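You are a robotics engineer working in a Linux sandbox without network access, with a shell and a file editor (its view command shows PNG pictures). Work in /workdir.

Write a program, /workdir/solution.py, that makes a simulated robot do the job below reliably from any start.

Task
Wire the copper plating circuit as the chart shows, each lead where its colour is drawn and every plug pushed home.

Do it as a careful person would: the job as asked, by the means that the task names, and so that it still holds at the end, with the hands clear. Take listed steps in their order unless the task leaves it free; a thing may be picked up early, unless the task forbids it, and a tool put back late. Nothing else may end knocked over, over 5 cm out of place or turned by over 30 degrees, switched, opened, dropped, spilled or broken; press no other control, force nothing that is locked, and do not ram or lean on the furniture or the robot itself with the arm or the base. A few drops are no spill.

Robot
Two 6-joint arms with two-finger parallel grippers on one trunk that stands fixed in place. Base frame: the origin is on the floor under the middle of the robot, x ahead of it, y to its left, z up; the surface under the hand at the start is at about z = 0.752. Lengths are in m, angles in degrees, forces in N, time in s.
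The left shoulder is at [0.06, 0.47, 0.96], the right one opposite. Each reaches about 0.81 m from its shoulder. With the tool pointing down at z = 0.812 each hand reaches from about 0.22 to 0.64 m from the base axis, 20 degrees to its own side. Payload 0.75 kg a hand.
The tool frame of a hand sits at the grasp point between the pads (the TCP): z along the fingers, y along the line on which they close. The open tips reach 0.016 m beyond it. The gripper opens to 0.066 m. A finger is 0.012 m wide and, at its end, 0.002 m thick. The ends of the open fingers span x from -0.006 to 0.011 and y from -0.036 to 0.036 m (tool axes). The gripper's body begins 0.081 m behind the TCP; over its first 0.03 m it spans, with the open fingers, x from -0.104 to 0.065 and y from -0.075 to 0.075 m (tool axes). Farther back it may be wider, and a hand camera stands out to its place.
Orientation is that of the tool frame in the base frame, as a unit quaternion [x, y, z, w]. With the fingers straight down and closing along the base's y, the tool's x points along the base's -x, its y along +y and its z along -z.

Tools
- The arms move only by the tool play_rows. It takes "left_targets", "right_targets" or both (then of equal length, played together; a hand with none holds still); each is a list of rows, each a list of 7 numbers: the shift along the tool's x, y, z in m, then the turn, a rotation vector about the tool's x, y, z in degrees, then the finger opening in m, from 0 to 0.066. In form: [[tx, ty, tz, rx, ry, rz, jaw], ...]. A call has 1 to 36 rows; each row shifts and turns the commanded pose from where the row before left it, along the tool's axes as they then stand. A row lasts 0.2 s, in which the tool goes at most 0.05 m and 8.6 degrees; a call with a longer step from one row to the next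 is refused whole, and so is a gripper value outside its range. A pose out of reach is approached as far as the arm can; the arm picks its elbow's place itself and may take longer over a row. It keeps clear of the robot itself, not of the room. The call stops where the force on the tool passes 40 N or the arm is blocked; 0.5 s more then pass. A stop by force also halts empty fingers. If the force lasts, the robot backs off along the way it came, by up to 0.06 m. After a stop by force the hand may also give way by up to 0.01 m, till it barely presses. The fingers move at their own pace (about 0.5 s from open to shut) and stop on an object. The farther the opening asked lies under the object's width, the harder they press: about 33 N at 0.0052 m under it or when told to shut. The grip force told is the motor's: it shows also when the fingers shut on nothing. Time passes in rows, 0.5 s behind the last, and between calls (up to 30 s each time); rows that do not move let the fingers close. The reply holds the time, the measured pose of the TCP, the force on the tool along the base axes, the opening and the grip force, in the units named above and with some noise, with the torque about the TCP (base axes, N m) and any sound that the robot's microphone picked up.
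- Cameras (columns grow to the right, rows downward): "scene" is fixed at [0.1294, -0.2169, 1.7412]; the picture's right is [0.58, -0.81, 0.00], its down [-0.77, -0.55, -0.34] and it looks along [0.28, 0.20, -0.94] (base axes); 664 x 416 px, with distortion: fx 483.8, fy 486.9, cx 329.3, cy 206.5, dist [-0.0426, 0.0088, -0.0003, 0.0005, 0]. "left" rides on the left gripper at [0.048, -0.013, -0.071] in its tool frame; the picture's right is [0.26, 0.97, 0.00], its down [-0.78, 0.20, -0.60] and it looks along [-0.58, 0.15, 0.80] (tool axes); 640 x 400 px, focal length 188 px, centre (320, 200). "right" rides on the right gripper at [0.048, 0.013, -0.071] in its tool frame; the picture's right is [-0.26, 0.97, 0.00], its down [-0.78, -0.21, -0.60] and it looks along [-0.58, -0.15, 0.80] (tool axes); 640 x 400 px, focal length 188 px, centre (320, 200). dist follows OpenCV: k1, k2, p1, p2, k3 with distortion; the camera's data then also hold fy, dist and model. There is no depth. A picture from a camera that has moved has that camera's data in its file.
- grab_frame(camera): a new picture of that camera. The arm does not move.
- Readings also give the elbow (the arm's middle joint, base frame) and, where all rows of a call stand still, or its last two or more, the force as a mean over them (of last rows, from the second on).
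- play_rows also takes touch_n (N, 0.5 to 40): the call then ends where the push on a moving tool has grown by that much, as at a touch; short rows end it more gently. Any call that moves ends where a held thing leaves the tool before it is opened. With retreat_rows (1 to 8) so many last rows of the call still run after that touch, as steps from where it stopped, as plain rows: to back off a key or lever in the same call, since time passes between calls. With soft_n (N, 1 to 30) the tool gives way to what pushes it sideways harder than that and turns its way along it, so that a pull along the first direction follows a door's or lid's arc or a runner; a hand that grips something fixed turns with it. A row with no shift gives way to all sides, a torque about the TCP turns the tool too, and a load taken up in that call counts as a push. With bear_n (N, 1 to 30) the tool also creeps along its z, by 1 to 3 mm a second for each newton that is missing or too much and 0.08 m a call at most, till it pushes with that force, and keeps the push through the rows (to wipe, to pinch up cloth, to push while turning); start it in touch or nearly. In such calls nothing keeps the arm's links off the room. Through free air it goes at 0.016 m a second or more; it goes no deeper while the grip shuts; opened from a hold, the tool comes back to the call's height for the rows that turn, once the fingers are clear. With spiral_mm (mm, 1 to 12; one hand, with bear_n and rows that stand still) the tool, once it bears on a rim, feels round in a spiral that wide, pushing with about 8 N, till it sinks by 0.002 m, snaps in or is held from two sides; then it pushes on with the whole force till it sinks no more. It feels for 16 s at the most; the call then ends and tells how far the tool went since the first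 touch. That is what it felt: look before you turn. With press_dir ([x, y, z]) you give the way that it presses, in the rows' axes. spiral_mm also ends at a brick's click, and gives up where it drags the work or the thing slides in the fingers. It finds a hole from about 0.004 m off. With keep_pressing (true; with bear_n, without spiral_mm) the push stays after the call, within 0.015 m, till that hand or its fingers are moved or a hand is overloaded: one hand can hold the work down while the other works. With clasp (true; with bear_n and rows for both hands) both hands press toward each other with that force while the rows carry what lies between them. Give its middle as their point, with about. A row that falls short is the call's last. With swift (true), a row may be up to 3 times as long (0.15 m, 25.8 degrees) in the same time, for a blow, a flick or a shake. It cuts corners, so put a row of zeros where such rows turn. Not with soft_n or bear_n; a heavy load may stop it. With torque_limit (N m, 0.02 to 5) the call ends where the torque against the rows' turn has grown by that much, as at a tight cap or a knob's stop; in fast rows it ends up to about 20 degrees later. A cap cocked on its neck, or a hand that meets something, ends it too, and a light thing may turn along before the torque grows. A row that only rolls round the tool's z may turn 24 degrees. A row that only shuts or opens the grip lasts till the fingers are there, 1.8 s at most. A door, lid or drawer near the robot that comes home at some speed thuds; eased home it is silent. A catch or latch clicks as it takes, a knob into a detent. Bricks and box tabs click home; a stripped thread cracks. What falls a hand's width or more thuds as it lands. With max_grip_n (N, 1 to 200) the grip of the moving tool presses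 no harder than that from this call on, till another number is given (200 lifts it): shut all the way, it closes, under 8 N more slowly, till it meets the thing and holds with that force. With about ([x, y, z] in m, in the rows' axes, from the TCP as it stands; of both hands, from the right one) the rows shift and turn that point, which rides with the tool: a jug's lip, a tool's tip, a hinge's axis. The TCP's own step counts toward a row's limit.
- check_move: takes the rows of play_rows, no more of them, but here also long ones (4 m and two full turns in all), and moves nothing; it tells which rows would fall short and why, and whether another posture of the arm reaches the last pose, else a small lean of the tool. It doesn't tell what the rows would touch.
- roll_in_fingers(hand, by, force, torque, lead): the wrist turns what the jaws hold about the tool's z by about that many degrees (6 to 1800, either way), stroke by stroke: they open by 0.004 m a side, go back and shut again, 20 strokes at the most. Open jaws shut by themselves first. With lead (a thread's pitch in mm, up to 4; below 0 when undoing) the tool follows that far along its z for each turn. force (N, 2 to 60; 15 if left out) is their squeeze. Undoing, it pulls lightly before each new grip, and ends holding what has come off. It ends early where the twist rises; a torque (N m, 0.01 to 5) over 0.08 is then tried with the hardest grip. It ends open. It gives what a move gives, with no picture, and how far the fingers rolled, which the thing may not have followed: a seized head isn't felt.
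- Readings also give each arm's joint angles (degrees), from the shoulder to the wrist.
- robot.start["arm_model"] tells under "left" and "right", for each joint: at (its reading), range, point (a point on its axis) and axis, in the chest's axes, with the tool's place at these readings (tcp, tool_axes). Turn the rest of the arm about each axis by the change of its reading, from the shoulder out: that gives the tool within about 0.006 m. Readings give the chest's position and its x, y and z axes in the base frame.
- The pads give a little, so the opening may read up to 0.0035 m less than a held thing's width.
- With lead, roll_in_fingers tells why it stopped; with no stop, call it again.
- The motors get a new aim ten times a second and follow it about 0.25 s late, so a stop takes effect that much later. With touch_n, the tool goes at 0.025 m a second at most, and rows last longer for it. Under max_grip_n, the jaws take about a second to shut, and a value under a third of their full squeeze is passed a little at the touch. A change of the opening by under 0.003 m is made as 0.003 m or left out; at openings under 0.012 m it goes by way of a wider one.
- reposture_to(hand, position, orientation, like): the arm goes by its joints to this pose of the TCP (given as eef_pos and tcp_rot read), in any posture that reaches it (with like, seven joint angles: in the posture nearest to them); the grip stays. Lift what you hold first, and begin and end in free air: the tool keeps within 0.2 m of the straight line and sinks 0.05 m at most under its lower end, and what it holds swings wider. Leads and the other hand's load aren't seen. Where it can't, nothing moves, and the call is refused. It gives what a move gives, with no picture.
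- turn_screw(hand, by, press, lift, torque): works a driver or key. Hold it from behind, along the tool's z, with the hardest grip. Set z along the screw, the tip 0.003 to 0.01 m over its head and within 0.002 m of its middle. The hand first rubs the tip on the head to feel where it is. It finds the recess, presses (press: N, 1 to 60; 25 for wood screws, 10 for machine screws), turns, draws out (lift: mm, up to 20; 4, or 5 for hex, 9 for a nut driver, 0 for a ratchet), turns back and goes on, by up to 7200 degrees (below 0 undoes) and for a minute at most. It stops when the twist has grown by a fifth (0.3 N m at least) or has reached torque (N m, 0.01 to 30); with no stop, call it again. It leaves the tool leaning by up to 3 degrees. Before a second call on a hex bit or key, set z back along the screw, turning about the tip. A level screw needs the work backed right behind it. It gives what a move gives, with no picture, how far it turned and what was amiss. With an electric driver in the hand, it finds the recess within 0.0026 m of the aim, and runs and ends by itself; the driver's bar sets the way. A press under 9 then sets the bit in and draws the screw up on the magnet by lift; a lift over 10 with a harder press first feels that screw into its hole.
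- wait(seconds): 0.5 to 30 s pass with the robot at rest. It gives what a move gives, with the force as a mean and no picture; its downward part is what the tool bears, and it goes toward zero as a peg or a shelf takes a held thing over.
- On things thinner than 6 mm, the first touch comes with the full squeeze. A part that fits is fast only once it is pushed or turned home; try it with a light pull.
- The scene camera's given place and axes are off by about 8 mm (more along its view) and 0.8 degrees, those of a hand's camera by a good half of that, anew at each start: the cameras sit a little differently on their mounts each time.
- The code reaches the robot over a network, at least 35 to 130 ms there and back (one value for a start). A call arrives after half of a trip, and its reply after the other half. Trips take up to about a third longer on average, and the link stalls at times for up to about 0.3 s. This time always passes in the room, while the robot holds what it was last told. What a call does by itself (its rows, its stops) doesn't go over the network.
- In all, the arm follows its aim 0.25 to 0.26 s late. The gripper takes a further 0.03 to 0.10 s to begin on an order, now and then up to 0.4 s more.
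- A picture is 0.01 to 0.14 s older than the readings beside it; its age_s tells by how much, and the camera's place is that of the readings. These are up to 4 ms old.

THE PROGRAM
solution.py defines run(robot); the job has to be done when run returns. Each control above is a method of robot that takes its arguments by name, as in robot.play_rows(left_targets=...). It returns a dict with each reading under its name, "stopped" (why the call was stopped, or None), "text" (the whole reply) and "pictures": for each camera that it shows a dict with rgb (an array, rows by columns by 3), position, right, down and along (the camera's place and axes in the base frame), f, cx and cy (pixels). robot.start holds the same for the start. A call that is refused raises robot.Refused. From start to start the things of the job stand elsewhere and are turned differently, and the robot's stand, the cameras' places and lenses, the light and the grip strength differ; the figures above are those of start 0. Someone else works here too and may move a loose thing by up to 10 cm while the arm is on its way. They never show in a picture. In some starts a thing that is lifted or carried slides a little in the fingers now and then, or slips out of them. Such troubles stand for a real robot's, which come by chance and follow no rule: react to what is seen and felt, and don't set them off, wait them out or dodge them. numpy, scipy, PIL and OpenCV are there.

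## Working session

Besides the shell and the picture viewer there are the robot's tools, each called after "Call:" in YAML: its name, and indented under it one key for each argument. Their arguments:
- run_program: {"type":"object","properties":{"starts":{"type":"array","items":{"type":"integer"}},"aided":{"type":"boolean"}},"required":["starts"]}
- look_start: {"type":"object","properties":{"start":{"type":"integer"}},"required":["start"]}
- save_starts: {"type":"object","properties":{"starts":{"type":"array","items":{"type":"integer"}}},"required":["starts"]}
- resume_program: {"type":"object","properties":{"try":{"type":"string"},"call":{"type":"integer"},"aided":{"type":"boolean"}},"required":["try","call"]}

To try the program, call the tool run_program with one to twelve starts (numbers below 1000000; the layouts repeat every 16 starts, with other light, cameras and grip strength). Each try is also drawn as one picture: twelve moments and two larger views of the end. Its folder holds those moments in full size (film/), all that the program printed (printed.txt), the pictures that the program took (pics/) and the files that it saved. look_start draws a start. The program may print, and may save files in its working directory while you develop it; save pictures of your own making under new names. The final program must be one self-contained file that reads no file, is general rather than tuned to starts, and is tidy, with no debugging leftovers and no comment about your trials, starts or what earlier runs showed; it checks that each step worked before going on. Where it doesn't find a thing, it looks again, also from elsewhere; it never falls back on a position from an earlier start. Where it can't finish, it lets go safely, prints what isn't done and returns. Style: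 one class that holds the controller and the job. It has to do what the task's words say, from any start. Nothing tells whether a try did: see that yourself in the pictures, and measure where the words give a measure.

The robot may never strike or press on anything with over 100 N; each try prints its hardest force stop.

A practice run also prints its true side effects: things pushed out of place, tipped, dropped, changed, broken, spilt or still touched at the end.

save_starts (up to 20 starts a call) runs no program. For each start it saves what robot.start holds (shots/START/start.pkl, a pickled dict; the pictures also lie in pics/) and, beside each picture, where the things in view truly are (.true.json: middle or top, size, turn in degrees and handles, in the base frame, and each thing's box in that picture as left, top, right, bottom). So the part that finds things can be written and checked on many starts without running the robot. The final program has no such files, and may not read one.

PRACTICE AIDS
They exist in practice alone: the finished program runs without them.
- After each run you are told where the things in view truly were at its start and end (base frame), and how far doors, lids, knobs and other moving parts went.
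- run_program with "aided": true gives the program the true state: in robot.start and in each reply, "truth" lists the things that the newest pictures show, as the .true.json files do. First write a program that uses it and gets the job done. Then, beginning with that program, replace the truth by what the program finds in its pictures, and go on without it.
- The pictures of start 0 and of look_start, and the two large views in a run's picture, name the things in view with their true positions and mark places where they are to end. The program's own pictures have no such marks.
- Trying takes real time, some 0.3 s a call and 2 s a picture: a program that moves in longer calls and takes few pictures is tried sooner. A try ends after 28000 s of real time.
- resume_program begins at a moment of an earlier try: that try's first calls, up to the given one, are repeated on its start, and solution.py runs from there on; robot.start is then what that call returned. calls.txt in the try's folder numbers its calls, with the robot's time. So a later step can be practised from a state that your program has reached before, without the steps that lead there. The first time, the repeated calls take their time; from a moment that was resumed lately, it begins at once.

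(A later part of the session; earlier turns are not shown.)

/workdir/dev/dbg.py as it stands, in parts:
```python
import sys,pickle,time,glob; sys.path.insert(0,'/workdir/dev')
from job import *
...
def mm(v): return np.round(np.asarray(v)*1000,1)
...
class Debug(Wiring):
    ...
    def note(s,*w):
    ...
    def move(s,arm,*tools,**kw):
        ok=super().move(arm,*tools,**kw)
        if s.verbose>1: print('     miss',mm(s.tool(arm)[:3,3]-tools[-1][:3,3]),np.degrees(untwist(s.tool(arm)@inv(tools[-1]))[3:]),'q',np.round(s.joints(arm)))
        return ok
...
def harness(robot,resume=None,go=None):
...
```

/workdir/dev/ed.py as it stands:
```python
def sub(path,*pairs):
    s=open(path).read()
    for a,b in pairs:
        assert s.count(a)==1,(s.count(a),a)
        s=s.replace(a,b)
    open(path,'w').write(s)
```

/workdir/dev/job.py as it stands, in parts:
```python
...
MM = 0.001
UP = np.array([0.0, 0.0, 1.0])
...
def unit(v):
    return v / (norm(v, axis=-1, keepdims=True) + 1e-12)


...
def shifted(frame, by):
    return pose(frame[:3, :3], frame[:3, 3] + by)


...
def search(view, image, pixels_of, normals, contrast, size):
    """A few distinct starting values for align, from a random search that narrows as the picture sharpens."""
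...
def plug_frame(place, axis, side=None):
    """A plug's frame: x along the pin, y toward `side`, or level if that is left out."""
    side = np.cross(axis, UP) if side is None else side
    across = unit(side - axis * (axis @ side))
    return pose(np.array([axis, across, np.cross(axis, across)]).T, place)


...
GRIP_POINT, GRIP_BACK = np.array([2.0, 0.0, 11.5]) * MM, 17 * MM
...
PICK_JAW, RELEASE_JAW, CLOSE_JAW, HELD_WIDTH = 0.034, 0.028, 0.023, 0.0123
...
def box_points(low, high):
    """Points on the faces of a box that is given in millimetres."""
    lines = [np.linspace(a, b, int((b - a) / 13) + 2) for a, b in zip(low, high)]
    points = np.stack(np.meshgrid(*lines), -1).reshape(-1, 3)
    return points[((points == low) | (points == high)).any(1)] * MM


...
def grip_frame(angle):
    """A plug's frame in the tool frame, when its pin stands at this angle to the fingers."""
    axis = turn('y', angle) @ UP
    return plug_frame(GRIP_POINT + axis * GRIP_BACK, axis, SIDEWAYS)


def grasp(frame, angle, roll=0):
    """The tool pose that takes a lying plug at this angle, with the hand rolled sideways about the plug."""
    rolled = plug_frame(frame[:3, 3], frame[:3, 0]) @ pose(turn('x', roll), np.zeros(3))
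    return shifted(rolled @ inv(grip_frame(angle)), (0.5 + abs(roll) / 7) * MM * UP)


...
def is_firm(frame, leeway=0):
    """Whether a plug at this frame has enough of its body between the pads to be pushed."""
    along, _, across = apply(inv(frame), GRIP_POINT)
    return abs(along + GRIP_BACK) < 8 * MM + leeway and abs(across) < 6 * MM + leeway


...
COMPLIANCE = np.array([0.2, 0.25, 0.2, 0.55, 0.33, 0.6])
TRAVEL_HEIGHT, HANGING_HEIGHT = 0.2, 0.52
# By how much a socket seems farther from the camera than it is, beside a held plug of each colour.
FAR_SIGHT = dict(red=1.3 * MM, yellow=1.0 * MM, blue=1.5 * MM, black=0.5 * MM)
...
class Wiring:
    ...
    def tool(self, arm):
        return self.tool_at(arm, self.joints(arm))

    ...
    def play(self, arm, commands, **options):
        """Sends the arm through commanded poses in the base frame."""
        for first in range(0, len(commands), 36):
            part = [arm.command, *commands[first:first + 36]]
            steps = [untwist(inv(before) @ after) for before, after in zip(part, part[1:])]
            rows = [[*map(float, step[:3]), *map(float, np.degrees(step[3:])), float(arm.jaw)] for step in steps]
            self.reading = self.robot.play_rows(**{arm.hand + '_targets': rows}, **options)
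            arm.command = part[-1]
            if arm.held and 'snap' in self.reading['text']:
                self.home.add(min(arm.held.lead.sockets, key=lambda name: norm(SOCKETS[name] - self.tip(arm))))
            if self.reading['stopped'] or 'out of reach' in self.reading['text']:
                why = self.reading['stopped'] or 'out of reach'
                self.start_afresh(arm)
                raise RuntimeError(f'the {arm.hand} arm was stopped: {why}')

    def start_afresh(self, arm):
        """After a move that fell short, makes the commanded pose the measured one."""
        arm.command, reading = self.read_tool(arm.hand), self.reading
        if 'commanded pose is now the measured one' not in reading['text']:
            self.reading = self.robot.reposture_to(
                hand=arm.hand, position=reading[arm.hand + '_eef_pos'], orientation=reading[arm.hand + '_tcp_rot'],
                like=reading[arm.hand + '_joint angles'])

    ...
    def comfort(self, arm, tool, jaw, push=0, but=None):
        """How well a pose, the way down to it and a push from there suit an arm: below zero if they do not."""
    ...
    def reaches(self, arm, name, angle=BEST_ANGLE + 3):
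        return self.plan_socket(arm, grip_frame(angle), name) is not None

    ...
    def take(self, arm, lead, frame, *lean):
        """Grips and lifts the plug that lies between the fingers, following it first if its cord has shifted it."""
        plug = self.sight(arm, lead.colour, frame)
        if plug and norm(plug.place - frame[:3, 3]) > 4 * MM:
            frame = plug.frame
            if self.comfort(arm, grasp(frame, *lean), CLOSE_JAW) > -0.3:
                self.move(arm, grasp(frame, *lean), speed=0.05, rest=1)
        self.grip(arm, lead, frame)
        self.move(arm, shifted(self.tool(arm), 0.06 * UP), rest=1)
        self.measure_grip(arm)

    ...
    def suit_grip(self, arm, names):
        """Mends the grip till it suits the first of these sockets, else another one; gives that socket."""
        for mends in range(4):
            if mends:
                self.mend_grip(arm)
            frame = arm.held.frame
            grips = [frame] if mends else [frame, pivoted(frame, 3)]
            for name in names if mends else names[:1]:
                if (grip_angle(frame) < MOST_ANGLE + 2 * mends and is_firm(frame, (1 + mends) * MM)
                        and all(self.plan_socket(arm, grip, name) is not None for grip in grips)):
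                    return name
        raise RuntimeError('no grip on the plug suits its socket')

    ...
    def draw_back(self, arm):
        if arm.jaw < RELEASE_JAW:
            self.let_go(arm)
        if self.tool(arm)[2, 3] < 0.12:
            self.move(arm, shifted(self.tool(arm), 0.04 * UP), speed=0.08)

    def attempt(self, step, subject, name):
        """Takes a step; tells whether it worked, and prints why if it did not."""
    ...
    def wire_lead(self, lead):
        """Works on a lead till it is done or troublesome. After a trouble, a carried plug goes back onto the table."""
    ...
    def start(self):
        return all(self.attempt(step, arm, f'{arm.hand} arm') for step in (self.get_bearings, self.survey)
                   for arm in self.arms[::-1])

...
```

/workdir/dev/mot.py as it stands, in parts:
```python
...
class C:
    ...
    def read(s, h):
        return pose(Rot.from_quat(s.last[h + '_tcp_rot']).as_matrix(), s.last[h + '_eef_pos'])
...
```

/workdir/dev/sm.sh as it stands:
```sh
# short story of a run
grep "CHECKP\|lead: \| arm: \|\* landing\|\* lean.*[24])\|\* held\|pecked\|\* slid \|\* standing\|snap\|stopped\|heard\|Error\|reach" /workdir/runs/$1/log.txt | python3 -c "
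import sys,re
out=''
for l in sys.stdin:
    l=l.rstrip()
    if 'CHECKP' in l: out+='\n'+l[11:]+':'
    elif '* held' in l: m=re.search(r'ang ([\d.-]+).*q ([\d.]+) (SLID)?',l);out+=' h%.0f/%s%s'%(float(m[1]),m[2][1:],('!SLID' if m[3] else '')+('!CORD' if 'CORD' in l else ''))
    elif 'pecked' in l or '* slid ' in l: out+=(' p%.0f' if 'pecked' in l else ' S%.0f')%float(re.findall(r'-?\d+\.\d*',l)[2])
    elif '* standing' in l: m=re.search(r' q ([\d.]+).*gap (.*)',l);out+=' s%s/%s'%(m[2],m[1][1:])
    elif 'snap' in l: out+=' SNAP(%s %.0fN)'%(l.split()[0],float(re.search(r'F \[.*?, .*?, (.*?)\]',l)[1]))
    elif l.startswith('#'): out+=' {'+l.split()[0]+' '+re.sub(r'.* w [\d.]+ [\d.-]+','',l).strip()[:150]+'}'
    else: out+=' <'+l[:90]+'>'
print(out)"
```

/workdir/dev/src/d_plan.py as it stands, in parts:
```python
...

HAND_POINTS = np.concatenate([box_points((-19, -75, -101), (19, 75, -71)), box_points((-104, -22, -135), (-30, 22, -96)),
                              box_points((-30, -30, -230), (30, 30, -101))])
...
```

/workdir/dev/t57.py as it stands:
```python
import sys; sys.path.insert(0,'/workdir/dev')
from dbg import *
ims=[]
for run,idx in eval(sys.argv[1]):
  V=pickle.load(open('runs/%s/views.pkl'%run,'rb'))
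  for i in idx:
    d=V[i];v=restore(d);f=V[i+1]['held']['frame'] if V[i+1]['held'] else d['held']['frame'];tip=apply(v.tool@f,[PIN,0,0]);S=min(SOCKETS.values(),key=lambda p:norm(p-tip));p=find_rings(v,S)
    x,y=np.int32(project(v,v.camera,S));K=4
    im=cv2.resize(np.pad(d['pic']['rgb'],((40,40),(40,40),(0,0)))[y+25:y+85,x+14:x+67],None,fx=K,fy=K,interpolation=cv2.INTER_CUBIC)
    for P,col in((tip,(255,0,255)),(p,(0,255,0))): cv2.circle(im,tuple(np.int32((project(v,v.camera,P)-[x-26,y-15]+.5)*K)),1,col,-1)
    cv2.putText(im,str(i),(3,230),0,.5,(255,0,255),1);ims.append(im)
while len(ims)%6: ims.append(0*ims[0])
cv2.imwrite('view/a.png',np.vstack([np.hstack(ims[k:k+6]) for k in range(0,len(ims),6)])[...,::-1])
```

```bash
cd /workdir; cp -r dev/src dev/src_039; python3 - <<'E'
import sys; sys.path.insert(0,'/workdir/dev')
from ed import sub
sub('/workdir/dev/src/e_job.py',
("""            if self.reading['stopped'] or 'out of reach' in self.reading['text']:
                why = self.reading['stopped'] or 'out of reach'
                self.start_afresh(arm)
                raise RuntimeError(f'the {arm.hand} arm was stopped: {why}')
""","""            why = (self.reading['stopped'] or 'out of reach' * ('out of reach' in self.reading['text'])
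                   or 'it met something' * bool(norm(self.reading[arm.hand + '_ft_force']) > MOST_FORCE))
            if why:
                self.start_afresh(arm)
                raise RuntimeError(f'the {arm.hand} arm was stopped: {why}')
"""),
('''"""After a move that fell short, makes the commanded pose the measured one."""''',
 '''"""Makes the commanded pose the measured one; the robot shifts its command when it is stopped or strained."""'''),
("TRAVEL_HEIGHT, HANGING_HEIGHT = 0.2, 0.52\n","TRAVEL_HEIGHT, HANGING_HEIGHT, MOST_FORCE = 0.2, 0.52, 37\n"),
("""            frame = plug.frame
            if self.comfort(arm, grasp(frame, *lean), CLOSE_JAW) > -0.3:
                self.move(arm, grasp(frame, *lean), speed=0.05, rest=1)
""","""            for axis in (plug.axis, unit(plug.axis + frame[:3, 0]), frame[:3, 0]):
                frame = plug_frame(plug.place + GRIP_BACK * (axis - plug.axis), axis)
                if self.comfort(arm, grasp(frame, *lean), CLOSE_JAW) > -0.3:
                    self.note('follow', np.degrees(np.arccos(min(axis @ plug.axis, 1))))
                    self.move(arm, grasp(frame, *lean), speed=0.05, rest=1)
                    break
"""),
("is_firm(frame, (1 + mends) * MM)","is_firm(frame, min(1 + mends, 2) * MM)"),
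("""        if self.tool(arm)[2, 3] < 0.12:
            self.move(arm, shifted(self.tool(arm), 0.04 * UP), speed=0.08)
""","""        if self.tool(arm)[2, 3] < 0.12:
            self.move(arm, shifted(self.tool(arm), 0.04 * UP), speed=0.08, rest=1)
            self.start_afresh(arm)
"""))
E
cat > dev/t63.py <<'E'
import sys; sys.path.insert(0,'/workdir/dev')
from dbg import *
import job
class R: start=None;Refused=KeyError
def load(run,n):
    c=Wiring.__new__(Wiring);vars(c).update(pickle.load(open('/workdir/runs/%s/state_%d.pkl'%(run,n),'rb')));return c
old=job.HAND_POINTS
for name,P in (('old',old),('new',np.concatenate([box_points((-19, -75, -101), (19, 75, -71)), box_points((-111, -22, -135), (-30, 22, -96)),box_points((-30, -30, -230), (30, 30, -101))]))):
    job.HAND_POINTS=P
    for run in ('039_start188','039_start191','039_start193','039_start194','039_start190'):
        c=load(run,6);out=''
        for l in c.leads:
            for s in l.sockets:
                out+=' '+'/'.join(''.join('x' if c.reaches(a,s,ang) else '.' for ang in (40,48,56,62,66)) for a in c.arms)
            c.standing|=set(l.sockets)
        print(name,out)
E
sh dev/build.sh; python3 dev/t63.py
```

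```text
old  xxxxx/xxxxx ...../xxxxx ...../xxxxx ...../xxxxx xxxxx/xxxxx ...../xxxx. xxxxx/xxxxx xxxxx/xxxxx
old  xxxxx/xxxxx xxxx./xxxxx ...../xxxxx xx.../xxxxx xxxxx/xxxxx xxx../xxx.. xxxxx/xxxx. xxxxx/xxxxx
old  xxxxx/xxxxx ...../xxxxx ...../xxxxx ...../xxxxx xxxxx/xxxxx xxxx./xxxxx xxxxx/xxxx. xxxxx/xxxxx
old  xxxxx/xxxxx xxxx./xxxxx ...../xxxxx xxxxx/xxxxx xxxxx/xxxxx xxxxx/xxxxx xxxxx/..... xxxxx/xxxxx
old  xxxx./xxxxx ...../xxxxx ...../xxxxx ...../xxxxx xxxxx/xxxxx ...../xxxx. xxxxx/xxxx. xxxxx/xxxxx
new  xxxxx/xxxxx ...../xxxxx ...../xxxxx ...../xxxxx xxxxx/xxxxx ...../xxxx. xxxxx/xxxxx xxxxx/xxxxx
new  xxxxx/xxxxx xxxx./xxxxx ...../xxxxx xx.../xxxxx xxxxx/xxxxx xxx../xxx.. xxxxx/xxxx. xxxxx/xxxxx
new  xxxxx/xxxxx ...../xxxxx ...../xxxxx ...../xxxxx xxxxx/xxxxx xxxx./xxxxx xxxxx/xxxx. xxxxx/xxxxx
new  xxxxx/xxxxx xxxx./xxxxx ...../xxxxx xxxxx/xxxxx xxxxx/xxxxx xxxxx/xxxxx xxxxx/..... xxxxx/xxxxx
new  xxxx./xxxxx ...../xxxxx ...../xxxxx ...../xxxxx xxxxx/xxxxx ...../xxxx. xxxxx/xxxx. xxxxx/xxxxx
```

```bash
cd /workdir; python3 - <<'E'
import sys; sys.path.insert(0,'/workdir/dev')
from ed import sub
sub('/workdir/dev/src/d_plan.py',("box_points((-104, -22, -135), (-30, 22, -96))","box_points((-113, -22, -135), (-30, 22, -96))"))
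E
sh dev/build.sh
cat > dev/head_res.py <<'E'
import sys
sys.path.insert(0, '/workdir/dev')
from dbg import *
import re
def run(robot):
    # finds the checkpoint that this resume starts from, and finishes that lead
    for d in sorted(glob.glob('/workdir/runs/*/calls.txt'))[::-1]:
        d=d[:-10]
        for l in open(d+'/calls.txt'):
            w=l.split()
            if len(w)>1 and w[0].isdigit() and w[1]=='%.1f'%robot.start['clock'] and glob.glob(d+'/state_%s.pkl'%w[0]):
                m=re.search(r'CHECKPOINT (\w+) %s\n'%w[0],open(d+'/log.txt').read())
                def go(c):
                    lead=[l for l in c.leads if l.colour==m[1]][0];n=len(c.standing);
                    c.wire_lead(lead)
                return harness(robot,(d.split('/')[-1],int(w[0])),go)
E
cp dev/head_res.py solution.py; cat dev/head_t62.py
```

```text
import sys
sys.path.insert(0, '/workdir/dev')
from dbg import *
import job
def go(c):
    arm=midway(c,'019_start150',245);lead=arm.held.lead
    keep=job.cord_at_pin;job.cord_at_pin=lambda *a:False
    c.stand_in(arm,'load out');c.push_in(arm,'load out')
    job.cord_at_pin=keep
    print('STATE',c.home,c.stuck,c.pushes)
    if 'load out' in c.home: c.home.discard('load out');c.stuck.add('load out');print('FORCED')
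    for k in range(4):
        if 'load out' not in c.home: c.attempt(c.next_step,lead,'blue lead')
        print('STATE',c.home,c.stuck,c.pushes)
def run(robot):
    harness(robot,('019_start150',266),go)
```

Call:
resume_program:
  try: "039_start193"
  call: 297
  aided: true

```text
start 193: the program ran to its end; ended at 560 s after 99 calls; force stops 0; side effects: none; picture: runs/040_start193/film.png
truly, at the start (base frame, m): red test lead middle [0.535, 0.163, 0.743]; red banana plug middle [0.388, 0.147, 0.747], turned -83.0 degrees; red banana plug middle [0.406, 0.106, 0.747], turned -80.0 degrees; yellow test lead middle [0.487, -0.371, 0.743]; yellow banana plug middle [0.36, -0.3, 0.747], turned -111.0 degrees; yellow banana plug middle [0.345, -0.341, 0.747], turned -111.0 degrees; blue test lead middle [0.531, 0.174, 0.744]; blue banana plug middle [0.415, 0.241, 0.747], turned -102.0 degrees; blue banana plug middle [0.375, 0.193, 0.747], turned -103.0 degrees; black test lead middle [0.454, -0.437, 0.743]; black banana plug middle [0.316, -0.392, 0.747], turned -99.0 degrees; black banana plug middle [0.309, -0.436, 0.747], turned -99.0 degrees
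truly, at the end (base frame, m): red test lead middle [0.498, -0.075, 0.811]; red banana plug middle [0.515, -0.048, 0.836], turned 71.0 degrees; red banana plug middle [0.515, -0.152, 0.81], turned -106.0 degrees; yellow test lead middle [0.496, -0.261, 0.802]; yellow banana plug middle [0.515, -0.21, 0.81], turned -89.0 degrees; yellow banana plug middle [0.376, -0.21, 0.8], turned -55.0 degrees; blue test lead middle [0.453, -0.112, 0.839]; blue banana plug middle [0.376, -0.152, 0.8], turned 51.0 degrees; blue banana plug middle [0.376, -0.048, 0.828], turned 37.0 degrees; black test lead middle [0.454, -0.437, 0.743]; black banana plug middle [0.316, -0.392, 0.747], turned -99.0 degrees; black banana plug middle [0.309, -0.436, 0.747], turned -99.0 degrees; centrifuge rotor middle [0.385, -0.575, 0.761], turned -90.0 degrees; centrifuge lid middle [0.605, -0.575, 0.777], turned -90.0 degrees; bench centrifuge middle [0.495, -0.775, 0.796], turned -90.0 degrees; wiring chart middle [0.747, -0.234, 0.873], turned -96.0 degrees
 home 6, calls 396, clock 560, real 292 ['blue lead: no grip on the plug suits its socket']
```

Call:
resume_program:
  try: "039_start194"
  call: 88
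  aided: true

```text
start 194: the program ran to its end; ended at 246 s after 97 calls; force stops 0; side effects: none; picture: runs/041_start194/film.png
truly, at the start (base frame, m): red test lead middle [0.591, 0.305, 0.743]; red banana plug middle [0.452, 0.263, 0.747], turned -64.0 degrees; red banana plug middle [0.471, 0.224, 0.747], turned -65.0 degrees; yellow test lead middle [0.613, -0.201, 0.742]; yellow banana plug middle [0.466, -0.211, 0.747], turned -68.0 degrees; yellow banana plug middle [0.482, -0.252, 0.747], turned -68.0 degrees; blue test lead middle [0.495, 0.3, 0.743]; blue banana plug middle [0.365, 0.33, 0.747], turned -115.0 degrees; blue banana plug middle [0.346, 0.29, 0.747], turned -114.0 degrees; black test lead middle [0.541, -0.289, 0.743]; black banana plug middle [0.397, -0.274, 0.747], turned -87.0 degrees; black banana plug middle [0.399, -0.318, 0.747], turned -87.0 degrees; centrifuge rotor middle [0.385, -0.475, 0.761], turned -90.0 degrees
truly, at the end (base frame, m): red test lead middle [0.594, -0.007, 0.816]; red banana plug middle [0.515, 0.052, 0.836], turned -177.0 degrees; red banana plug middle [0.515, -0.052, 0.81], turned -115.0 degrees; yellow test lead middle [0.493, -0.158, 0.803]; yellow banana plug middle [0.515, -0.11, 0.81], turned -90.0 degrees; yellow banana plug middle [0.376, -0.11, 0.8], turned 0.0 degrees; blue test lead middle [0.492, 0.259, 0.743]; blue banana plug middle [0.373, 0.318, 0.747], turned -129.0 degrees; blue banana plug middle [0.346, 0.292, 0.747], turned -123.0 degrees; black test lead middle [0.542, -0.288, 0.743]; black banana plug middle [0.398, -0.261, 0.747], turned -97.0 degrees; black banana plug middle [0.399, -0.317, 0.747], turned -87.0 degrees; centrifuge rotor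 middle [0.385, -0.475, 0.761], turned -90.0 degrees; red bottle cap middle [0.565, 0.588, 0.76], turned -90.0 degrees
 home 4, calls 185, clock 246, real 267 []
```

Call:
resume_program:
  try: "039_start191"
  call: 348
  aided: true

```text
start 191: the program ran to its end; ended at 584 s after 108 calls; force stops 0; side effects: none; picture: runs/042_start191/film.png
truly, at the start (base frame, m): red test lead middle [0.497, 0.18, 0.742]; red banana plug middle [0.357, 0.203, 0.747], turned -87.0 degrees; red banana plug middle [0.359, 0.159, 0.747], turned -87.0 degrees; yellow test lead middle [0.526, -0.365, 0.743]; yellow banana plug middle [0.413, -0.273, 0.747], turned -121.0 degrees; yellow banana plug middle [0.391, -0.313, 0.747], turned -122.0 degrees; blue test lead middle [0.389, 0.237, 0.742]; blue banana plug middle [0.273, 0.196, 0.747], turned -89.0 degrees; blue banana plug middle [0.273, 0.152, 0.747], turned -89.0 degrees; black test lead middle [0.415, -0.361, 0.743]; black banana plug middle [0.296, -0.279, 0.747], turned -116.0 degrees; black banana plug middle [0.275, -0.317, 0.747], turned -116.0 degrees; wiring chart middle [0.715, 0.045, 0.873], turned -79.0 degrees
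truly, at the end (base frame, m): red test lead middle [0.544, -0.059, 0.816]; red banana plug middle [0.465, 0.002, 0.836], turned -95.0 degrees; red banana plug middle [0.465, -0.102, 0.81], turned -120.0 degrees; yellow test lead middle [0.444, -0.221, 0.802]; yellow banana plug middle [0.465, -0.16, 0.81], turned -91.0 degrees; yellow banana plug middle [0.326, -0.16, 0.8], turned -111.0 degrees; blue test lead middle [0.405, -0.026, 0.853]; blue banana plug middle [0.326, -0.102, 0.8], turned -105.0 degrees; blue banana plug middle [0.326, 0.002, 0.828], turned 104.0 degrees; black test lead middle [0.441, -0.013, 0.859]; black banana plug middle [0.465, 0.06, 0.836], turned -65.0 degrees; black banana plug middle [0.326, 0.06, 0.828], turned -125.0 degrees; red bottle cap middle [0.515, 0.538, 0.76], turned -90.0 degrees; wiring chart middle [0.715, 0.045, 0.873], turned -79.0 degrees
 home 8, calls 456, clock 584, real 253 []
```

```bash
cd /workdir; for r in 040_start193 041_start194 042_start191; do sh dev/sm.sh $r; done; grep "look\|held\|hover\|truth\|aside\|expected\|lean\|follow\|CHECK" runs/040_start193/log.txt | cut -c1-200 | sed -n 20,100p
```

```text
blue 297: h92/.46 h72/.47!SLID h68/.46!SLID h55/.64!SLID <blue lead: no grip on the plug suits its socket>
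blue 345: h74/.57 h52/.55 h53/.45 h53/.45 h53/.44 p-4 SNAP(#392 14N) s2.0/.61

yellow 88: h68/.66 h52/.66 <  * landing [ -70. -230.    0.]> h53/.52 h53/.53 h54/.54 p-5 SNAP(#132 14N) s0.9/.63
yellow 136: h56/.55!SLID h58/.43 h57/.45 h57/.44 p-5 s9.6/.58
yellow 167: s11.1/.62 s9.6/.58 SNAP(#181 21N) s1.4/.51

black 348: h60/.70 h58/.56 h48/.67!SLID h50/.64 p-0 h51/.64 p-0 h53/.62 p-0 h52/.61 p-0 h53/.61 p-0 h54/.61 h63/.61!SLID h62/.61 h62/.65 p-6 SNAP(#452 17N) s-0.9/.61
#315 look 5 left False None
       truth blu [ 36.5 255.    8. ] yaw 213 tilt 94 ; tool pitch 37.3 
  * hover blue [ 40.7 249.6   6.5] yaw 59.4 pitch 0.0 q 0.03 sh 1.00 like 0.13 blue [ 25.7 248.9   8.5] yaw 27.5 pitch 0.4 q 0.57 sh 0.91 like 0.67
  * follow 32.48698131944933
  * aside [-0.4]
  * expected blue [14.2 -0.  19.8] ang 52.6 lean -0.0 q 0.00
#319 look 6 left True q 0.54 n 120 s 0.3 [ 0.  -0.3  0.7] [-0.  -0.   0.1]
       truth blu [ 27.5 241.   70. ] yaw 240 tilt 93 ; tool pitch 37.6 held centre [ 35.6 252.1  68.8]
  * held blue [29.9  0.7 19.3] ang 72.0 lean 1.6 q 0.47 SLID 0.11 0.47 
#324 look 7 left False None
       truth blu [ 35.5 255.    8. ] yaw 210 tilt 92 ; tool pitch 37.2 
  * hover blue [ 40.6 249.6   6.6] yaw 59.6 pitch 0.0 q 0.04 sh 1.00 like 0.13 blue [ 24.4 248.3   7.8] yaw 27.4 pitch 0.5 q 0.58 sh 0.92 like 0.62
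  * follow 32.59266888243476
  * aside [0.4]
  * expected blue [14.3  0.  19.7] ang 52.6 lean -0.0 q 0.00
#328 look 8 left True q 0.54 n 120 s 0.1 [-0.  -0.2  0.4] [-0. -0.  0.]
       truth blu [ 28.5 238.   68. ] yaw 238 tilt 93 ; tool pitch 37.5 held centre [ 37.7 250.1  67. ]
  * held blue [30.6  1.5 22.3] ang 68.5 lean 3.1 q 0.46 SLID 0.10 0.46 
#333 look 9 left False None
       truth blu [ 35.5 255.    7. ] yaw 208 tilt 90 ; tool pitch 37.4 
  * hover blue [ 40.2 249.8   6.5] yaw 57.8 pitch -0.0 q 0.04 sh 1.00 like 0.17 blue [ 24.4 248.5   7. ] yaw 28.3 pitch 0.2 q 0.59 sh 0.91 like 0.70
  * follow 31.72283368685641
  * aside [0.4]
  * expected blue [12.4  0.  20.3] ang 52.5 lean -0.0 q 0.00
#337 look 10 left True q 0.53 n 120 s 0.1 [ 0.  -0.3  0.4] [0. 0. 0.]
       truth blu [ 28.5 239.   69. ] yaw 242 tilt 93 ; tool pitch 37.5 held centre [ 36.2 251.2  66.9]
  * held blue [27.7  0.6 26.4] ang 54.7 lean 1.3 q 0.64 SLID 0.11 0.64 
CHECKPOINT blue 345
#347 look 11 left True q 0.61 n 82 s 0.1 [ 0.1  0.1 -0.3] [-0.  0. -0.]
       truth  ; tool pitch 21.1 
  * lean (73, 0)
#349 look 12 left False None
       truth blu [ 45.5 260.    7. ] yaw 209 tilt 90 ; tool pitch 17.8 
  * hover blue [ 34.9 254.    6.7] yaw 28.4 pitch -0.1 q 0.68 sh 1.00 like 1.00 blue [ 34.9 254.    6.9] yaw 28.4 pitch -0.2 q 0.69 sh 1.00 like 1.00
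  * lean (73, 0)
#351 look 13 left False None
       truth blu [ 45.5 260.    7. ] yaw 209 tilt 90 ; tool pitch 17.5 
  * hover blue [ 35.9 253.2   8.3] yaw 28.6 pitch -0.2 q 0.61 sh 1.00 like 1.00 blue [ 35.9 253.2   8.3] yaw 28.6 pitch -0.1 q 0.61 sh 1.00 like 1.00
#355 look 14 left False None
       truth blu [ 45.5 259.    7. ] yaw 209 tilt 90 ; tool pitch 17.4 
  * hover blue [ 35.7 253.2   7.9] yaw 28.2 pitch -0.4 q 0.48 sh 1.00 like 1.00 blue [ 35.7 253.3   7. ] yaw 28.4 pitch -0.4 q 0.47 sh 1.00 like 1.00
  * aside [-0.6]
  * expected blue [17.1 -0.  13.2] ang 72.5 lean 0.0 q 0.00
#358 look 15 left False None
       truth blu [ 43.5 262.   53. ] yaw 210 tilt 91 ; tool pitch 18.2 held centre [ 44.1 261.3  54.3]
  * held blue [17.5 -0.1 12.2] ang 74.0 lean -0.3 q 0.57  0.57 0.57 
#363 look 16 left False None
       truth blu [ 41.5 263.    8. ] yaw 221 tilt 89 ; tool pitch 37.5 
  * hover blue [ 41.1 249.    6.5] yaw 62.4 pitch -0.0 q 0.09 sh 0.78 like 0.20 blue [ 32.5 253.9   7.2] yaw 41.9 pitch 0.0 q 0.54 sh 0.81 like 0.73
  * follow 9.049716483043337
  * aside [-0.2]
  * expected blue [17.5 -0.  21.9] ang 52.6 lean 0.0 q 0.00
#367 look 17 left True q 0.42 n 66 s 0.1 [ 0.1 -0.3  0.1] [ 0.  -0.   0.1]
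       truth blu [ 34.5 263.   53. ] yaw 227 tilt 87 ; tool pitch 37.4 held centre [ 35.1 262.5  53.3]
  * held blue [19.1  0.4 21.9] ang 52.1 lean 0.8 q 0.55  0.55 0.54 
#369 look 18 left True q 0.46 n 424 s 0.5 [-0.5  0.6 -0.5] [ 0.1 -0.1 -0. ]
       truth blu [-94.5  54.  135. ] yaw 127 tilt 2 ; tool pitch 51.1 held centre [-95.6  53.8 138.1]
  * held blue [20.2  0.2 21.5] ang 53.1 lean 0.4 q 0.45  0.45 0.32 
#371 look 19 left True q 0.42 n 420 s 0.6 [-0.3  0.4 -0.5] [ 0.1 -0.1  0.1]
       truth blu [-91.5  54.  116. ] yaw 127 tilt 4 ; tool pitch 52.6 held centre [-94.2  53.8 117.7]
  * held blue [20.4  0.2 21.3] ang 53.1 lean 0.4 q 0.45  0.45 0.45 
#373 look 20 left True q 0.39 n 415 s 0.1 [-0.2  0.3 -0.2] [ 0.  -0.1  0. ]
       truth blu [-91.5  54.  109. ] yaw 127 tilt 4 ; tool pitch 52.7 held centre [-94.   53.5 111. ]
  * held blue [20.3  0.2 21.4] ang 52.8 lean 0.6 q 0.44  0.44 0.50 
#396 look 21 left True q 0.39 n 395 s 0.8 [-0.6  0.4  0.3] [0.2 0.  0.1]
       truth blu [-92.5  52.   88. ] yaw 127 tilt 1 ; tool pitch 52.6 
```

```bash
cd /workdir; cat > dev/t64.py <<'E'
import sys; sys.path.insert(0,'/workdir/dev')
from dbg import *
import re
rows=[]
for r in sorted(glob.glob('/workdir/runs/0[2-4][0-9]*')):
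    if int(r.split('/')[-1][:3])<28: continue
    try: L=open(r+'/log.txt').read().split('\n');H={h['n']:h for h in pickle.load(open(r+'/hist.pkl','rb'))}
    except: continue
    taken=None;k=0
    for i,l in enumerate(L):
        if 'CHECKPOINT' in l: taken=None;k=0
        if '* hover' in l:
            P=re.findall(r'\[([^\]]*)\] yaw (\S+) pitch \S+ q (\S+) sh \S+ like (\S+)',l)
            P=[(np.array(p[0].split(),float),float(p[1]),float(p[2])+float(p[3])) for p in P]
            j=max(j for j in range(i) if ' look ' in L[j]);n=int(L[j].split()[0][1:])
            if n-1 not in H: continue
            T=H[n-1]['tool'];w=H[n-1]['r'][H[n-1]['hand']+'_gripper_width']
            if w>0.0222:
                if k==0: taken=max(P,key=lambda p:p[2])
            elif taken is not None and k==0:
                k+=1
                f=T@grip_frame(53);yaw=np.degrees(np.arctan2(-f[1,0],-f[0,0]))
                near=[p for p in P if norm(p[0][:2]-f[:2,3]*1e3)<30 and p[2]>1]
                if not near: continue
                p=max(near,key=lambda p:p[2]);s=np.sign(f[1,3])
                out=''
                for Lc in (80,120,200):
                    a=taken[0][:2]+Lc*np.array([np.cos(np.radians(taken[1])),np.sin(np.radians(taken[1]))])
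                    d=a-f[:2,3]*1e3;out+=' nat%d %4.0f (%3.0f)'%(Lc,s*(np.degrees(np.arctan2(d[1],d[0]))-yaw),norm(d)-Lc)
                rows.append((s*(p[1]-yaw),'%s #%d taken %s %4.0f rest %s %4.0f swing %4.0f'%(r[-12:],n,taken[0][:2]*[1,s],s*taken[1],mm(f[:2,3])*[1,s],s*yaw,s*(p[1]-yaw))+out))
for _,r in sorted(rows): print(r)
E
python3 dev/t64.py
```

```text
039_start189 #24 taken [-43.7 263.1]  -22 rest [-60.6 248.5]   20 swing  -40 nat80  -29 ( 12) nat120  -33 ( 12) nat200  -36 ( 11)
039_start188 #471 taken [ 47.4 271.8] -102 rest [ 40.3 288.7]   30 swing  -34 nat80 -126 ( 16) nat120 -127 ( 15) nat200 -129 ( 15)
028_start177 #285 taken [ 44.8 225.8]  -31 rest [ 20.  228.2]   60 swing  -34 nat80  -85 ( 23) nat120  -87 ( 23) nat200  -89 ( 23)
039_start194 #107 taken [-14.9 215.1]  -22 rest [-39.8 207.6]   40 swing  -33 nat80  -53 ( 22) nat120  -56 ( 21) nat200  -58 ( 21)
034_start179 #255 taken [-82.  314.9]  -80 rest [-78.9 306.6]   10 swing  -33 nat80  -91 ( -9) nat120  -91 ( -9) nat200  -90 ( -9)
039_start191 #366 taken [-112.3  257.2]  -40 rest [-121.2  250. ]   10 swing  -33 nat80  -42 (  3) nat120  -45 (  3) nat200  -47 (  3)
040_start193 #315 taken [ 59.9 234.9]  -44 rest [ 40.1 248.2]   60 swing  -32 nat80 -102 ( 24) nat120 -103 ( 23) nat200 -103 ( 23)
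039_start194 #522 taken [-34.3 235.9]  -67 rest [-42.4 228.3]   30 swing  -31 nat80  -89 ( -3) nat120  -92 ( -3) nat200  -94 ( -4)
039_start191 #95 taken [-43.  274.6]  -93 rest [-21.3 249.8]   10 swing  -31 nat80 -125 (-19) nat120 -117 (-21) nat200 -111 (-22)
039_start192 #74 taken [-41.7 277.4]  -43 rest [-20.8 249. ]   20 swing  -30 nat80  -54 (-34) nat120  -58 (-34) nat200  -60 (-34)
028_start177 #96 taken [-36.5 250.2]  -55 rest [-41.2 248.8]   50 swing  -30 nat80 -101 (  2) nat120 -102 (  2) nat200 -103 (  2)
033_start170 #104 taken [-61.7 214.4]  -36 rest [-62.4 210.1]   20 swing  -30 nat80  -52 ( -2) nat120  -53 ( -2) nat200  -54 ( -2)
039_start190 #393 taken [-90.9 252.3]  -40 rest [-99.8 249.7]   20 swing  -30 nat80  -55 (  5) nat120  -57 (  5) nat200  -58 (  5)
039_start188 #90 taken [-54.2 253.4]  -31 rest [-41.8 306.8]   20 swing  -30 nat80  -79 ( 30) nat120  -72 ( 26) nat200  -64 ( 23)
028_start168 #397 taken [ 31.3 261.2]  -91 rest [ -1.2 268.4]   30 swing  -29 nat80 -101 ( 12) nat120 -107 ( 11) nat200 -113 (  9)
039_start193 #316 taken [ 60. 235.]  -45 rest [ 40.  247.2]   60 swing  -29 nat80 -102 ( 23) nat120 -103 ( 23) nat200 -103 ( 23)
034_start179 #390 taken [ 50.5 288.7]  -72 rest [ 42.2 288.8]   30 swing  -29 nat80  -97 (  3) nat120  -98 (  3) nat200 -100 (  3)
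039_start193 #149 taken [  9.4 280.4]    5 rest [  0.3 270.5]   50 swing  -28 nat80  -39 ( 10) nat120  -41 ( 10) nat200  -43 ( 10)
034_start179 #74 taken [-112.1  248.1]  -32 rest [-119.3  247.9]   10 swing  -28 nat80  -40 (  6) nat120  -41 (  6) nat200  -42 (  6)
039_start197 #62 taken [-85.4 241.9]  -32 rest [-80.1 247.5]   10 swing  -28 nat80  -48 ( -1) nat120  -46 ( -1) nat200  -44 ( -1)
039_start193 #360 taken [ 30.6 251.1]   26 rest [ 40.2 247.4]   60 swing  -28 nat80  -28 ( -7) nat120  -30 ( -7) nat200  -31 ( -7)
034_start180 #72 taken [ -0.9 257.3] -122 rest [  0.2 247.4]   30 swing  -27 nat80 -158 ( -7) nat120 -156 ( -8) nat200 -155 ( -8)
028_start178 #96 taken [-12.7 216.1]  -23 rest [-39.7 207.9]   40 swing  -27 nat80  -53 ( 23) nat120  -55 ( 23) nat200  -58 ( 22)
041_start194 #107 taken [-14.5 215. ]  -22 rest [-40.3 208.1]   40 swing  -27 nat80  -53 ( 23) nat120  -55 ( 22) nat200  -58 ( 22)
028_start178 #221 taken [-109.9  282.2]  -65 rest [-121.7  288.9]   10 swing  -27 nat80  -70 ( 11) nat120  -72 ( 11) nat200  -73 ( 11)
039_start190 #303 taken [-79.7 273.1]  -64 rest [-80.7 267.8]   10 swing  -26 nat80  -72 ( -4) nat120  -73 ( -4) nat200  -73 ( -4)
039_start193 #105 taken [ 12.5 280.8]  -90 rest [ 19.9 267. ]   50 swing  -26 nat80 -146 (-13) nat120 -144 (-14) nat200 -142 (-14)
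028_start169 #55 taken [-74.2 241.3]  -27 rest [-79.5 247.1]   10 swing  -26 nat80  -39 (  7) nat120  -38 (  7) nat200  -37 (  7)
033_start169 #62 taken [-73.4 241.5]  -27 rest [-79.8 248.1]   10 swing  -26 nat80  -38 (  9) nat120  -38 (  9) nat200  -37 (  9)
039_start189 #97 taken [-39.  271.8]  -32 rest [-40.2 247.9]   30 swing  -26 nat80  -44 ( -8) nat120  -50 ( -9) nat200  -55 (-10)
033_start168 #414 taken [-31.9 254.5]  -63 rest [-40.6 246.9]   20 swing  -25 nat80  -75 ( -2) nat120  -78 ( -2) nat200  -80 ( -3)
033_start170 #432 taken [-49.6 250.4]  -42 rest [-58.5 247.9]   20 swing  -25 nat80  -57 (  5) nat120  -59 (  5) nat200  -60 (  5)
033_start170 #305 taken [ 37.6 231.1]   22 rest [ 39.4 227.6]   50 swing  -25 nat80  -26 ( -0) nat120  -26 ( -0) nat200  -27 ( -0)
039_start191 #604 taken [-95.3 302.6]  -92 rest [-100.   307.6]   10 swing  -25 nat80  -99 (  5) nat120 -100 (  5) nat200 -101 (  5)
034_start182 #94 taken [ -9.7 235.6]  -34 rest [-40.8 209.3]   40 swing  -24 nat80  -51 ( 19) nat120  -57 ( 17) nat200  -63 ( 15)
034_start183 #576 taken [-64.4 252.9]  -38 rest [-58.3 248.5]   10 swing  -24 nat80  -48 ( -8) nat120  -48 ( -8) nat200  -48 ( -8)
034_start180 #413 taken [-67.6 261.9]  -56 rest [-60.  266.4]   10 swing  -24 nat80  -73 (  0) nat120  -71 ( -0) nat200  -69 ( -0)
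034_start179 #346 taken [  4.  287.2]   -9 rest [  0.5 267.3]   30 swing  -24 nat80  -25 (  3) nat120  -29 (  2) nat200  -33 (  1)
033_start171 #379 taken [-106.9  230.3]  -44 rest [-101.4  226.9]   20 swing  -23 nat80  -66 ( -6) nat120  -65 ( -6) nat200  -65 ( -6)
039_start193 #485 taken [-29.9 260.2]  -40 rest [-40.1 268.8]   20 swing  -23 nat80  -60 ( 13) nat120  -60 ( 13) nat200  -60 ( 13)
039_start190 #118 taken [-89.2 203.6]   -8 rest [-80.8 210.3]   20 swing  -23 nat80  -34 ( -7) nat120  -32 ( -7) nat200  -30 ( -7)
028_start177 #475 taken [-17.9 258.6]  -38 rest [-20.6 246.7]   20 swing  -23 nat80  -50 ( -4) nat120  -53 ( -5) nat200  -55 ( -5)
039_start188 #502 taken [ 24.4 299.6]  -14 rest [ 19.5 308. ]   20 swing  -23 nat80  -39 (  7) nat120  -38 (  7) nat200  -37 (  7)
039_start188 #121 taken [-14.9 320.9]  -20 rest [-21.8 307.3]   20 swing  -23 nat80  -30 (  3) nat120  -33 (  3) nat200  -36 (  2)
034_start182 #435 taken [ 18.9 294.6]  -69 rest [  1.6 287.5]   30 swing  -23 nat80  -86 (  2) nat120  -90 (  1) nat200  -94 (  0)
039_start194 #391 taken [-101.6  282.2]  -69 rest [-101.7  288.2]   20 swing  -22 nat80  -90 (  6) nat120  -90 (  6) nat200  -89 (  6)
039_start193 #405 taken [ 32.4 255.1]   29 rest [ 39.  247.3]   60 swing  -22 nat80  -24 ( -1) nat120  -27 ( -2) nat200  -29 ( -2)
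028_start178 #407 taken [-27.4 261.4]  -70 rest [-40.6 266.2]   20 swing  -22 nat80  -83 ( 10) nat120  -85 (  9) nat200  -87 (  9)
039_start197 #308 taken [ 10.1 280.8]  -56 rest [ 18.9 286.6]   30 swing  -19 nat80  -94 (  1) nat120  -91 (  0) nat200  -89 (  0)
040_start193 #363 taken [ 35.7 253.2]   28 rest [ 37.  250.5]   60 swing  -18 nat80  -29 (  0) nat120  -30 (  0) nat200  -31 (  0)
039_start191 #24 taken [-71.7 208.9]    3 rest [-59.9 209.8]   20 swing  -11 nat80  -17 (-12) nat120  -17 (-12) nat200  -17 (-12)
039_start189 #179 taken [117.1 247. ] -178 rest [ 39.2 307.3]   20 swing   -9 nat80 -112 (-16) nat120 -143 (-42) nat200 -171 (-60)
033_start169 #111 taken [-52.2 211.5]  -14 rest [-99.9 208.6]   10 swing   -8 nat80  -18 ( 46) nat120  -20 ( 46) nat200  -21 ( 46)
039_start191 #217 taken [-158.4  244.9]   -0 rest [-159.7  248.7]   10 swing   -2 nat80  -13 (  1) nat120  -12 (  1) nat200  -11 (  1)
034_start182 #316 taken [ 18.3 272.7]   22 rest [ 20.8 267.8]   30 swing   -2 nat80   -4 ( -0) nat120   -6 ( -0) nat200   -7 ( -0)
039_start193 #24 taken [-72.1 206.7]   10 rest [-118.6  211.5]   10 swing    0 nat80   -6 ( 46) nat120   -4 ( 46) nat200   -3 ( 45)
```

```bash
cd /workdir; grep "look\|held\|hover\|truth\|peck\|sighted\|lean\|follow\|CHECK" runs/042_start191/log.txt | cut -c1-200 | sed -n 14,100p; python3 dev/t57.py "[('042_start191',range(7,17))]"
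```

```text
  * hover black [-110.7 -257.7    6.4] yaw 37.5 pitch -0.3 q 0.07 sh 1.00 like 0.25 black [-111.9 -256.4    7.3] yaw 41.2 pitch -0.5 q 0.70 sh 0.78 like 0.82
  * expected black [18.7  0.  20.1] ang 61.5 lean -0.0 q 0.00
#361 look 4 right True q 0.38 n 96 s 0.5 [ 0.1 -0.8 -0.3] [ 0.1  0.1 -0.1]
       truth bla [-100.5 -248.    70. ] yaw 33 tilt 84 ; tool pitch 27.5 held centre [-101.8 -249.6   69.8]
  * held black [18.9  0.5 20.1] ang 60.0 lean 1.5 q 0.70  0.70 0.71 
#363 look 5 right True q 0.41 n 435 s 2.0 [ 0.9 -0.6 -0.4] [0.3 0.1 0.2]
       truth bla [-92.5 114.  150. ] yaw -40 tilt 3 ; tool pitch 60.4 held centre [-92.1 112.9 150.7]
  * held black [18.5  0.3 20.7] ang 58.1 lean 0.9 q 0.56  0.56 0.57 
#365 look 6 right True q 0.35 n 427 s 0.8 [ 0.6 -0.6 -0.3] [0.2 0.  0. ]
       truth blu [-92.5  52.   88. ] yaw 194 tilt 1 | bla [-93.5 112.  125. ] yaw -40 tilt 0 ; tool pitch 57.7 held centre [-92.7 111.  125.3]
  * held black [17.3  0.  22.7] ang 48.3 lean -0.1 q 0.67 SLID 0.58 0.67 
#367 look 7 right True q 0.41 n 460 s 1.4 [ 1.1 -0.4 -0.6] [ 0.3 -0.  -0. ]
       truth blu [-92.5  52.   88. ] yaw 194 tilt 1 | bla [-93.5 112.  114. ] yaw -40 tilt 9 ; tool pitch 48.1 held centre [-92.4 111.8 114.3]
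  * held black [17.7  0.1 22.2] ang 50.1 lean 0.1 q 0.64  0.64 0.54 
  * sighted False [ 0.6 -1.3  1.2]
  * peck [ 0.6 -1.3  0. ] [0.3 0.3 0.1] lag [-0.3 -0.5  0.1 -0.3  0.3 -0. ] F [-0.5, -4.9, 2.3] 0.0122
  * pecked [ 1.1 -0.4 -0. ]
#377 look 8 right True q 0.37 n 370 s 1.2 [ 1.  -0.2 -0.4] [ 0.2  0.1 -0. ]
       truth blu [-92.5  52.   88. ] yaw 194 tilt 1 | bla [-92.5 111.  104. ] yaw -39 tilt 8 ; tool pitch 49.2 held centre [-91.8 111.3 105.1]
  * held black [17.6 -0.1 22.3] ang 50.6 lean -0.4 q 0.64  0.64 0.63 
  * sighted False [ 0.3 -1.3  1. ]
  * peck [-0.1 -1.3  0. ] [-1.   0.6  0.2] lag [-0.3 -0.  -0.8  0.1  0.4 -0.4] F [-1.0, -2.0, 0.7] 0.0122
  * pecked [-1.2 -0.9 -0.2]
#390 look 9 right True q 0.37 n 370 s 0.8 [ 0.8 -0.3 -0.5] [0.2 0.  0. ]
       truth blu [-92.5  52.   88. ] yaw 194 tilt 0 | bla [-94.5 111.  104. ] yaw -39 tilt 9 ; tool pitch 49.0 held centre [-93.9 111.1 104.9]
  * held black [17.8  0.  21.9] ang 52.6 lean -0.1 q 0.62  0.62 0.62 
  * sighted False [ 0.3 -1.   0.9]
  * peck [ 0.3 -1.3  0. ] [-0.7  0.7  0.6] lag [-0.2 -0.6  0.1 -0.1  0.2 -0. ] F [-0.5, -4.2, 1.1] 0.0122
  * pecked [ 0.2  0.  -0. ]
#402 look 10 right True q 0.36 n 369 s 0.6 [ 0.7 -0.1 -0.4] [0.2 0.  0. ]
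       truth blu [-92.5  52.   88. ] yaw 194 tilt 0 | bla [-93.5 111.  104. ] yaw -39 tilt 7 ; tool pitch 51.3 held centre [-92.6 111.4 105.1]
  * held black [17.5 -0.2 22.3] ang 52.1 lean -0.6 q 0.61  0.61 0.61 
  * sighted False [ 0.2 -1.   0.8]
  * peck [-0.2 -1.5  0. ] [-0.3  0.6  0. ] lag [-0.3 -0.5 -0.2  0.3  0.2 -0.5] F [-1.2, -2.1, 2.3] 0.0122
  * pecked [-0.3 -0.5 -0.2]
#414 look 11 right True q 0.38 n 370 s 0.7 [ 0.8  0.  -0.3] [ 0.2  0.  -0. ]
       truth blu [-92.5  52.   88. ] yaw 194 tilt 0 | bla [-94.5 111.  104. ] yaw -39 tilt 11 ; tool pitch 50.5 held centre [-92.7 111.  105.1]
  * held black [17.9 -0.2 22.1] ang 52.6 lean -0.7 q 0.61  0.61 0.61 
  * sighted False [ 0.1 -0.9  0.7]
  * peck [ 0.2 -2.   0. ] [ 0.3 -1.   0.1] lag [-0.3  0.1 -0.7 -0.4  0.9 -0.7] F [-0.7, -0.5, 5.0] 0.0122
  * pecked [-1.2 -2.8 -0.2]
#426 look 12 right True q 0.36 n 366 s 0.6 [ 0.6  0.2 -0.4] [ 0.2 -0.  -0. ]
       truth blu [-92.5  52.   88. ] yaw 194 tilt 0 | bla [-94.5 109.  104. ] yaw -40 tilt 10 ; tool pitch 51.2 held centre [-93.8 108.6 105.2]
  * held black [18.1 -0.1 21.7] ang 54.2 lean -0.5 q 0.61  0.61 0.61 
#429 look 13 right True q 0.43 n 470 s 0.3 [ 0.5  0.1 -0.2] [ 0.1 -0.  -0. ]
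       truth bla [-93.5 112.  151. ] yaw -40 tilt 7 ; tool pitch 54.4 held centre [-92.3 111.2 152.1]
  * held black [19.4  0.1 19.5] ang 62.8 lean 0.2 q 0.61 SLID 0.56 0.61 
#431 look 14 right True q 0.34 n 394 s 0.8 [ 0.8 -0.2 -0.7] [0.1 0.  0.2]
       truth blu [-92.5  52.   88. ] yaw 194 tilt 0 | bla [-92.5 111.  126. ] yaw -25 tilt 1 ; tool pitch 62.5 held centre [-92.6 111.5 127.1]
  * held black [19.4  0.2 19.2] ang 62.1 lean 0.3 q 0.61  0.61 0.62 
#433 look 15 right True q 0.32 n 386 s 0.8 [1.  0.2 0.3] [0.1 0.1 0.1]
       truth blu [-92.5  52.   88. ] yaw 194 tilt 0 | bla [-90.5 111.  114. ] yaw -35 tilt 1 ; tool pitch 61.9 held centre [-90.4 111.2 115.2]
  * held black [19.5  0.2 19.1] ang 61.9 lean 0.3 q 0.65  0.65 0.67 
  * sighted False [-0.2 -0.9  0.9]
  * peck [-0.2 -0.9  0. ] [-0.4 -0.1 -1.5] lag [-0.3  1.3 -0.6 -0.4  0.   0. ] F [1.6, 5.0, -3.1] 0.0122
  * pecked [-1.  -1.3 -5.5]
#456 look 16 right True q 0.34 n 359 s 0.4 [ 0.4 -0.1 -0.6] [0.1 0.  0. ]
       truth blu [-92.5  52.   88. ] yaw 194 tilt 0 | bla [-92.5 110.   88. ] yaw -35 tilt 1 ; tool pitch 62.0 Traceback (most recent call last):
  File "/workdir/dev/t57.py", line 7, in <module>
    d=V[i];v=restore(d);f=V[i+1]['held']['frame'] if V[i+1]['held'] else d['held']['frame'];tip=apply(v.tool@f,[PIN,0,0]);S=min(SOCKETS.values(),key=lambda p:norm(p-tip));p=find_rings(v,S)
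                                                     ~^^^^^
IndexError: list index out of range
```

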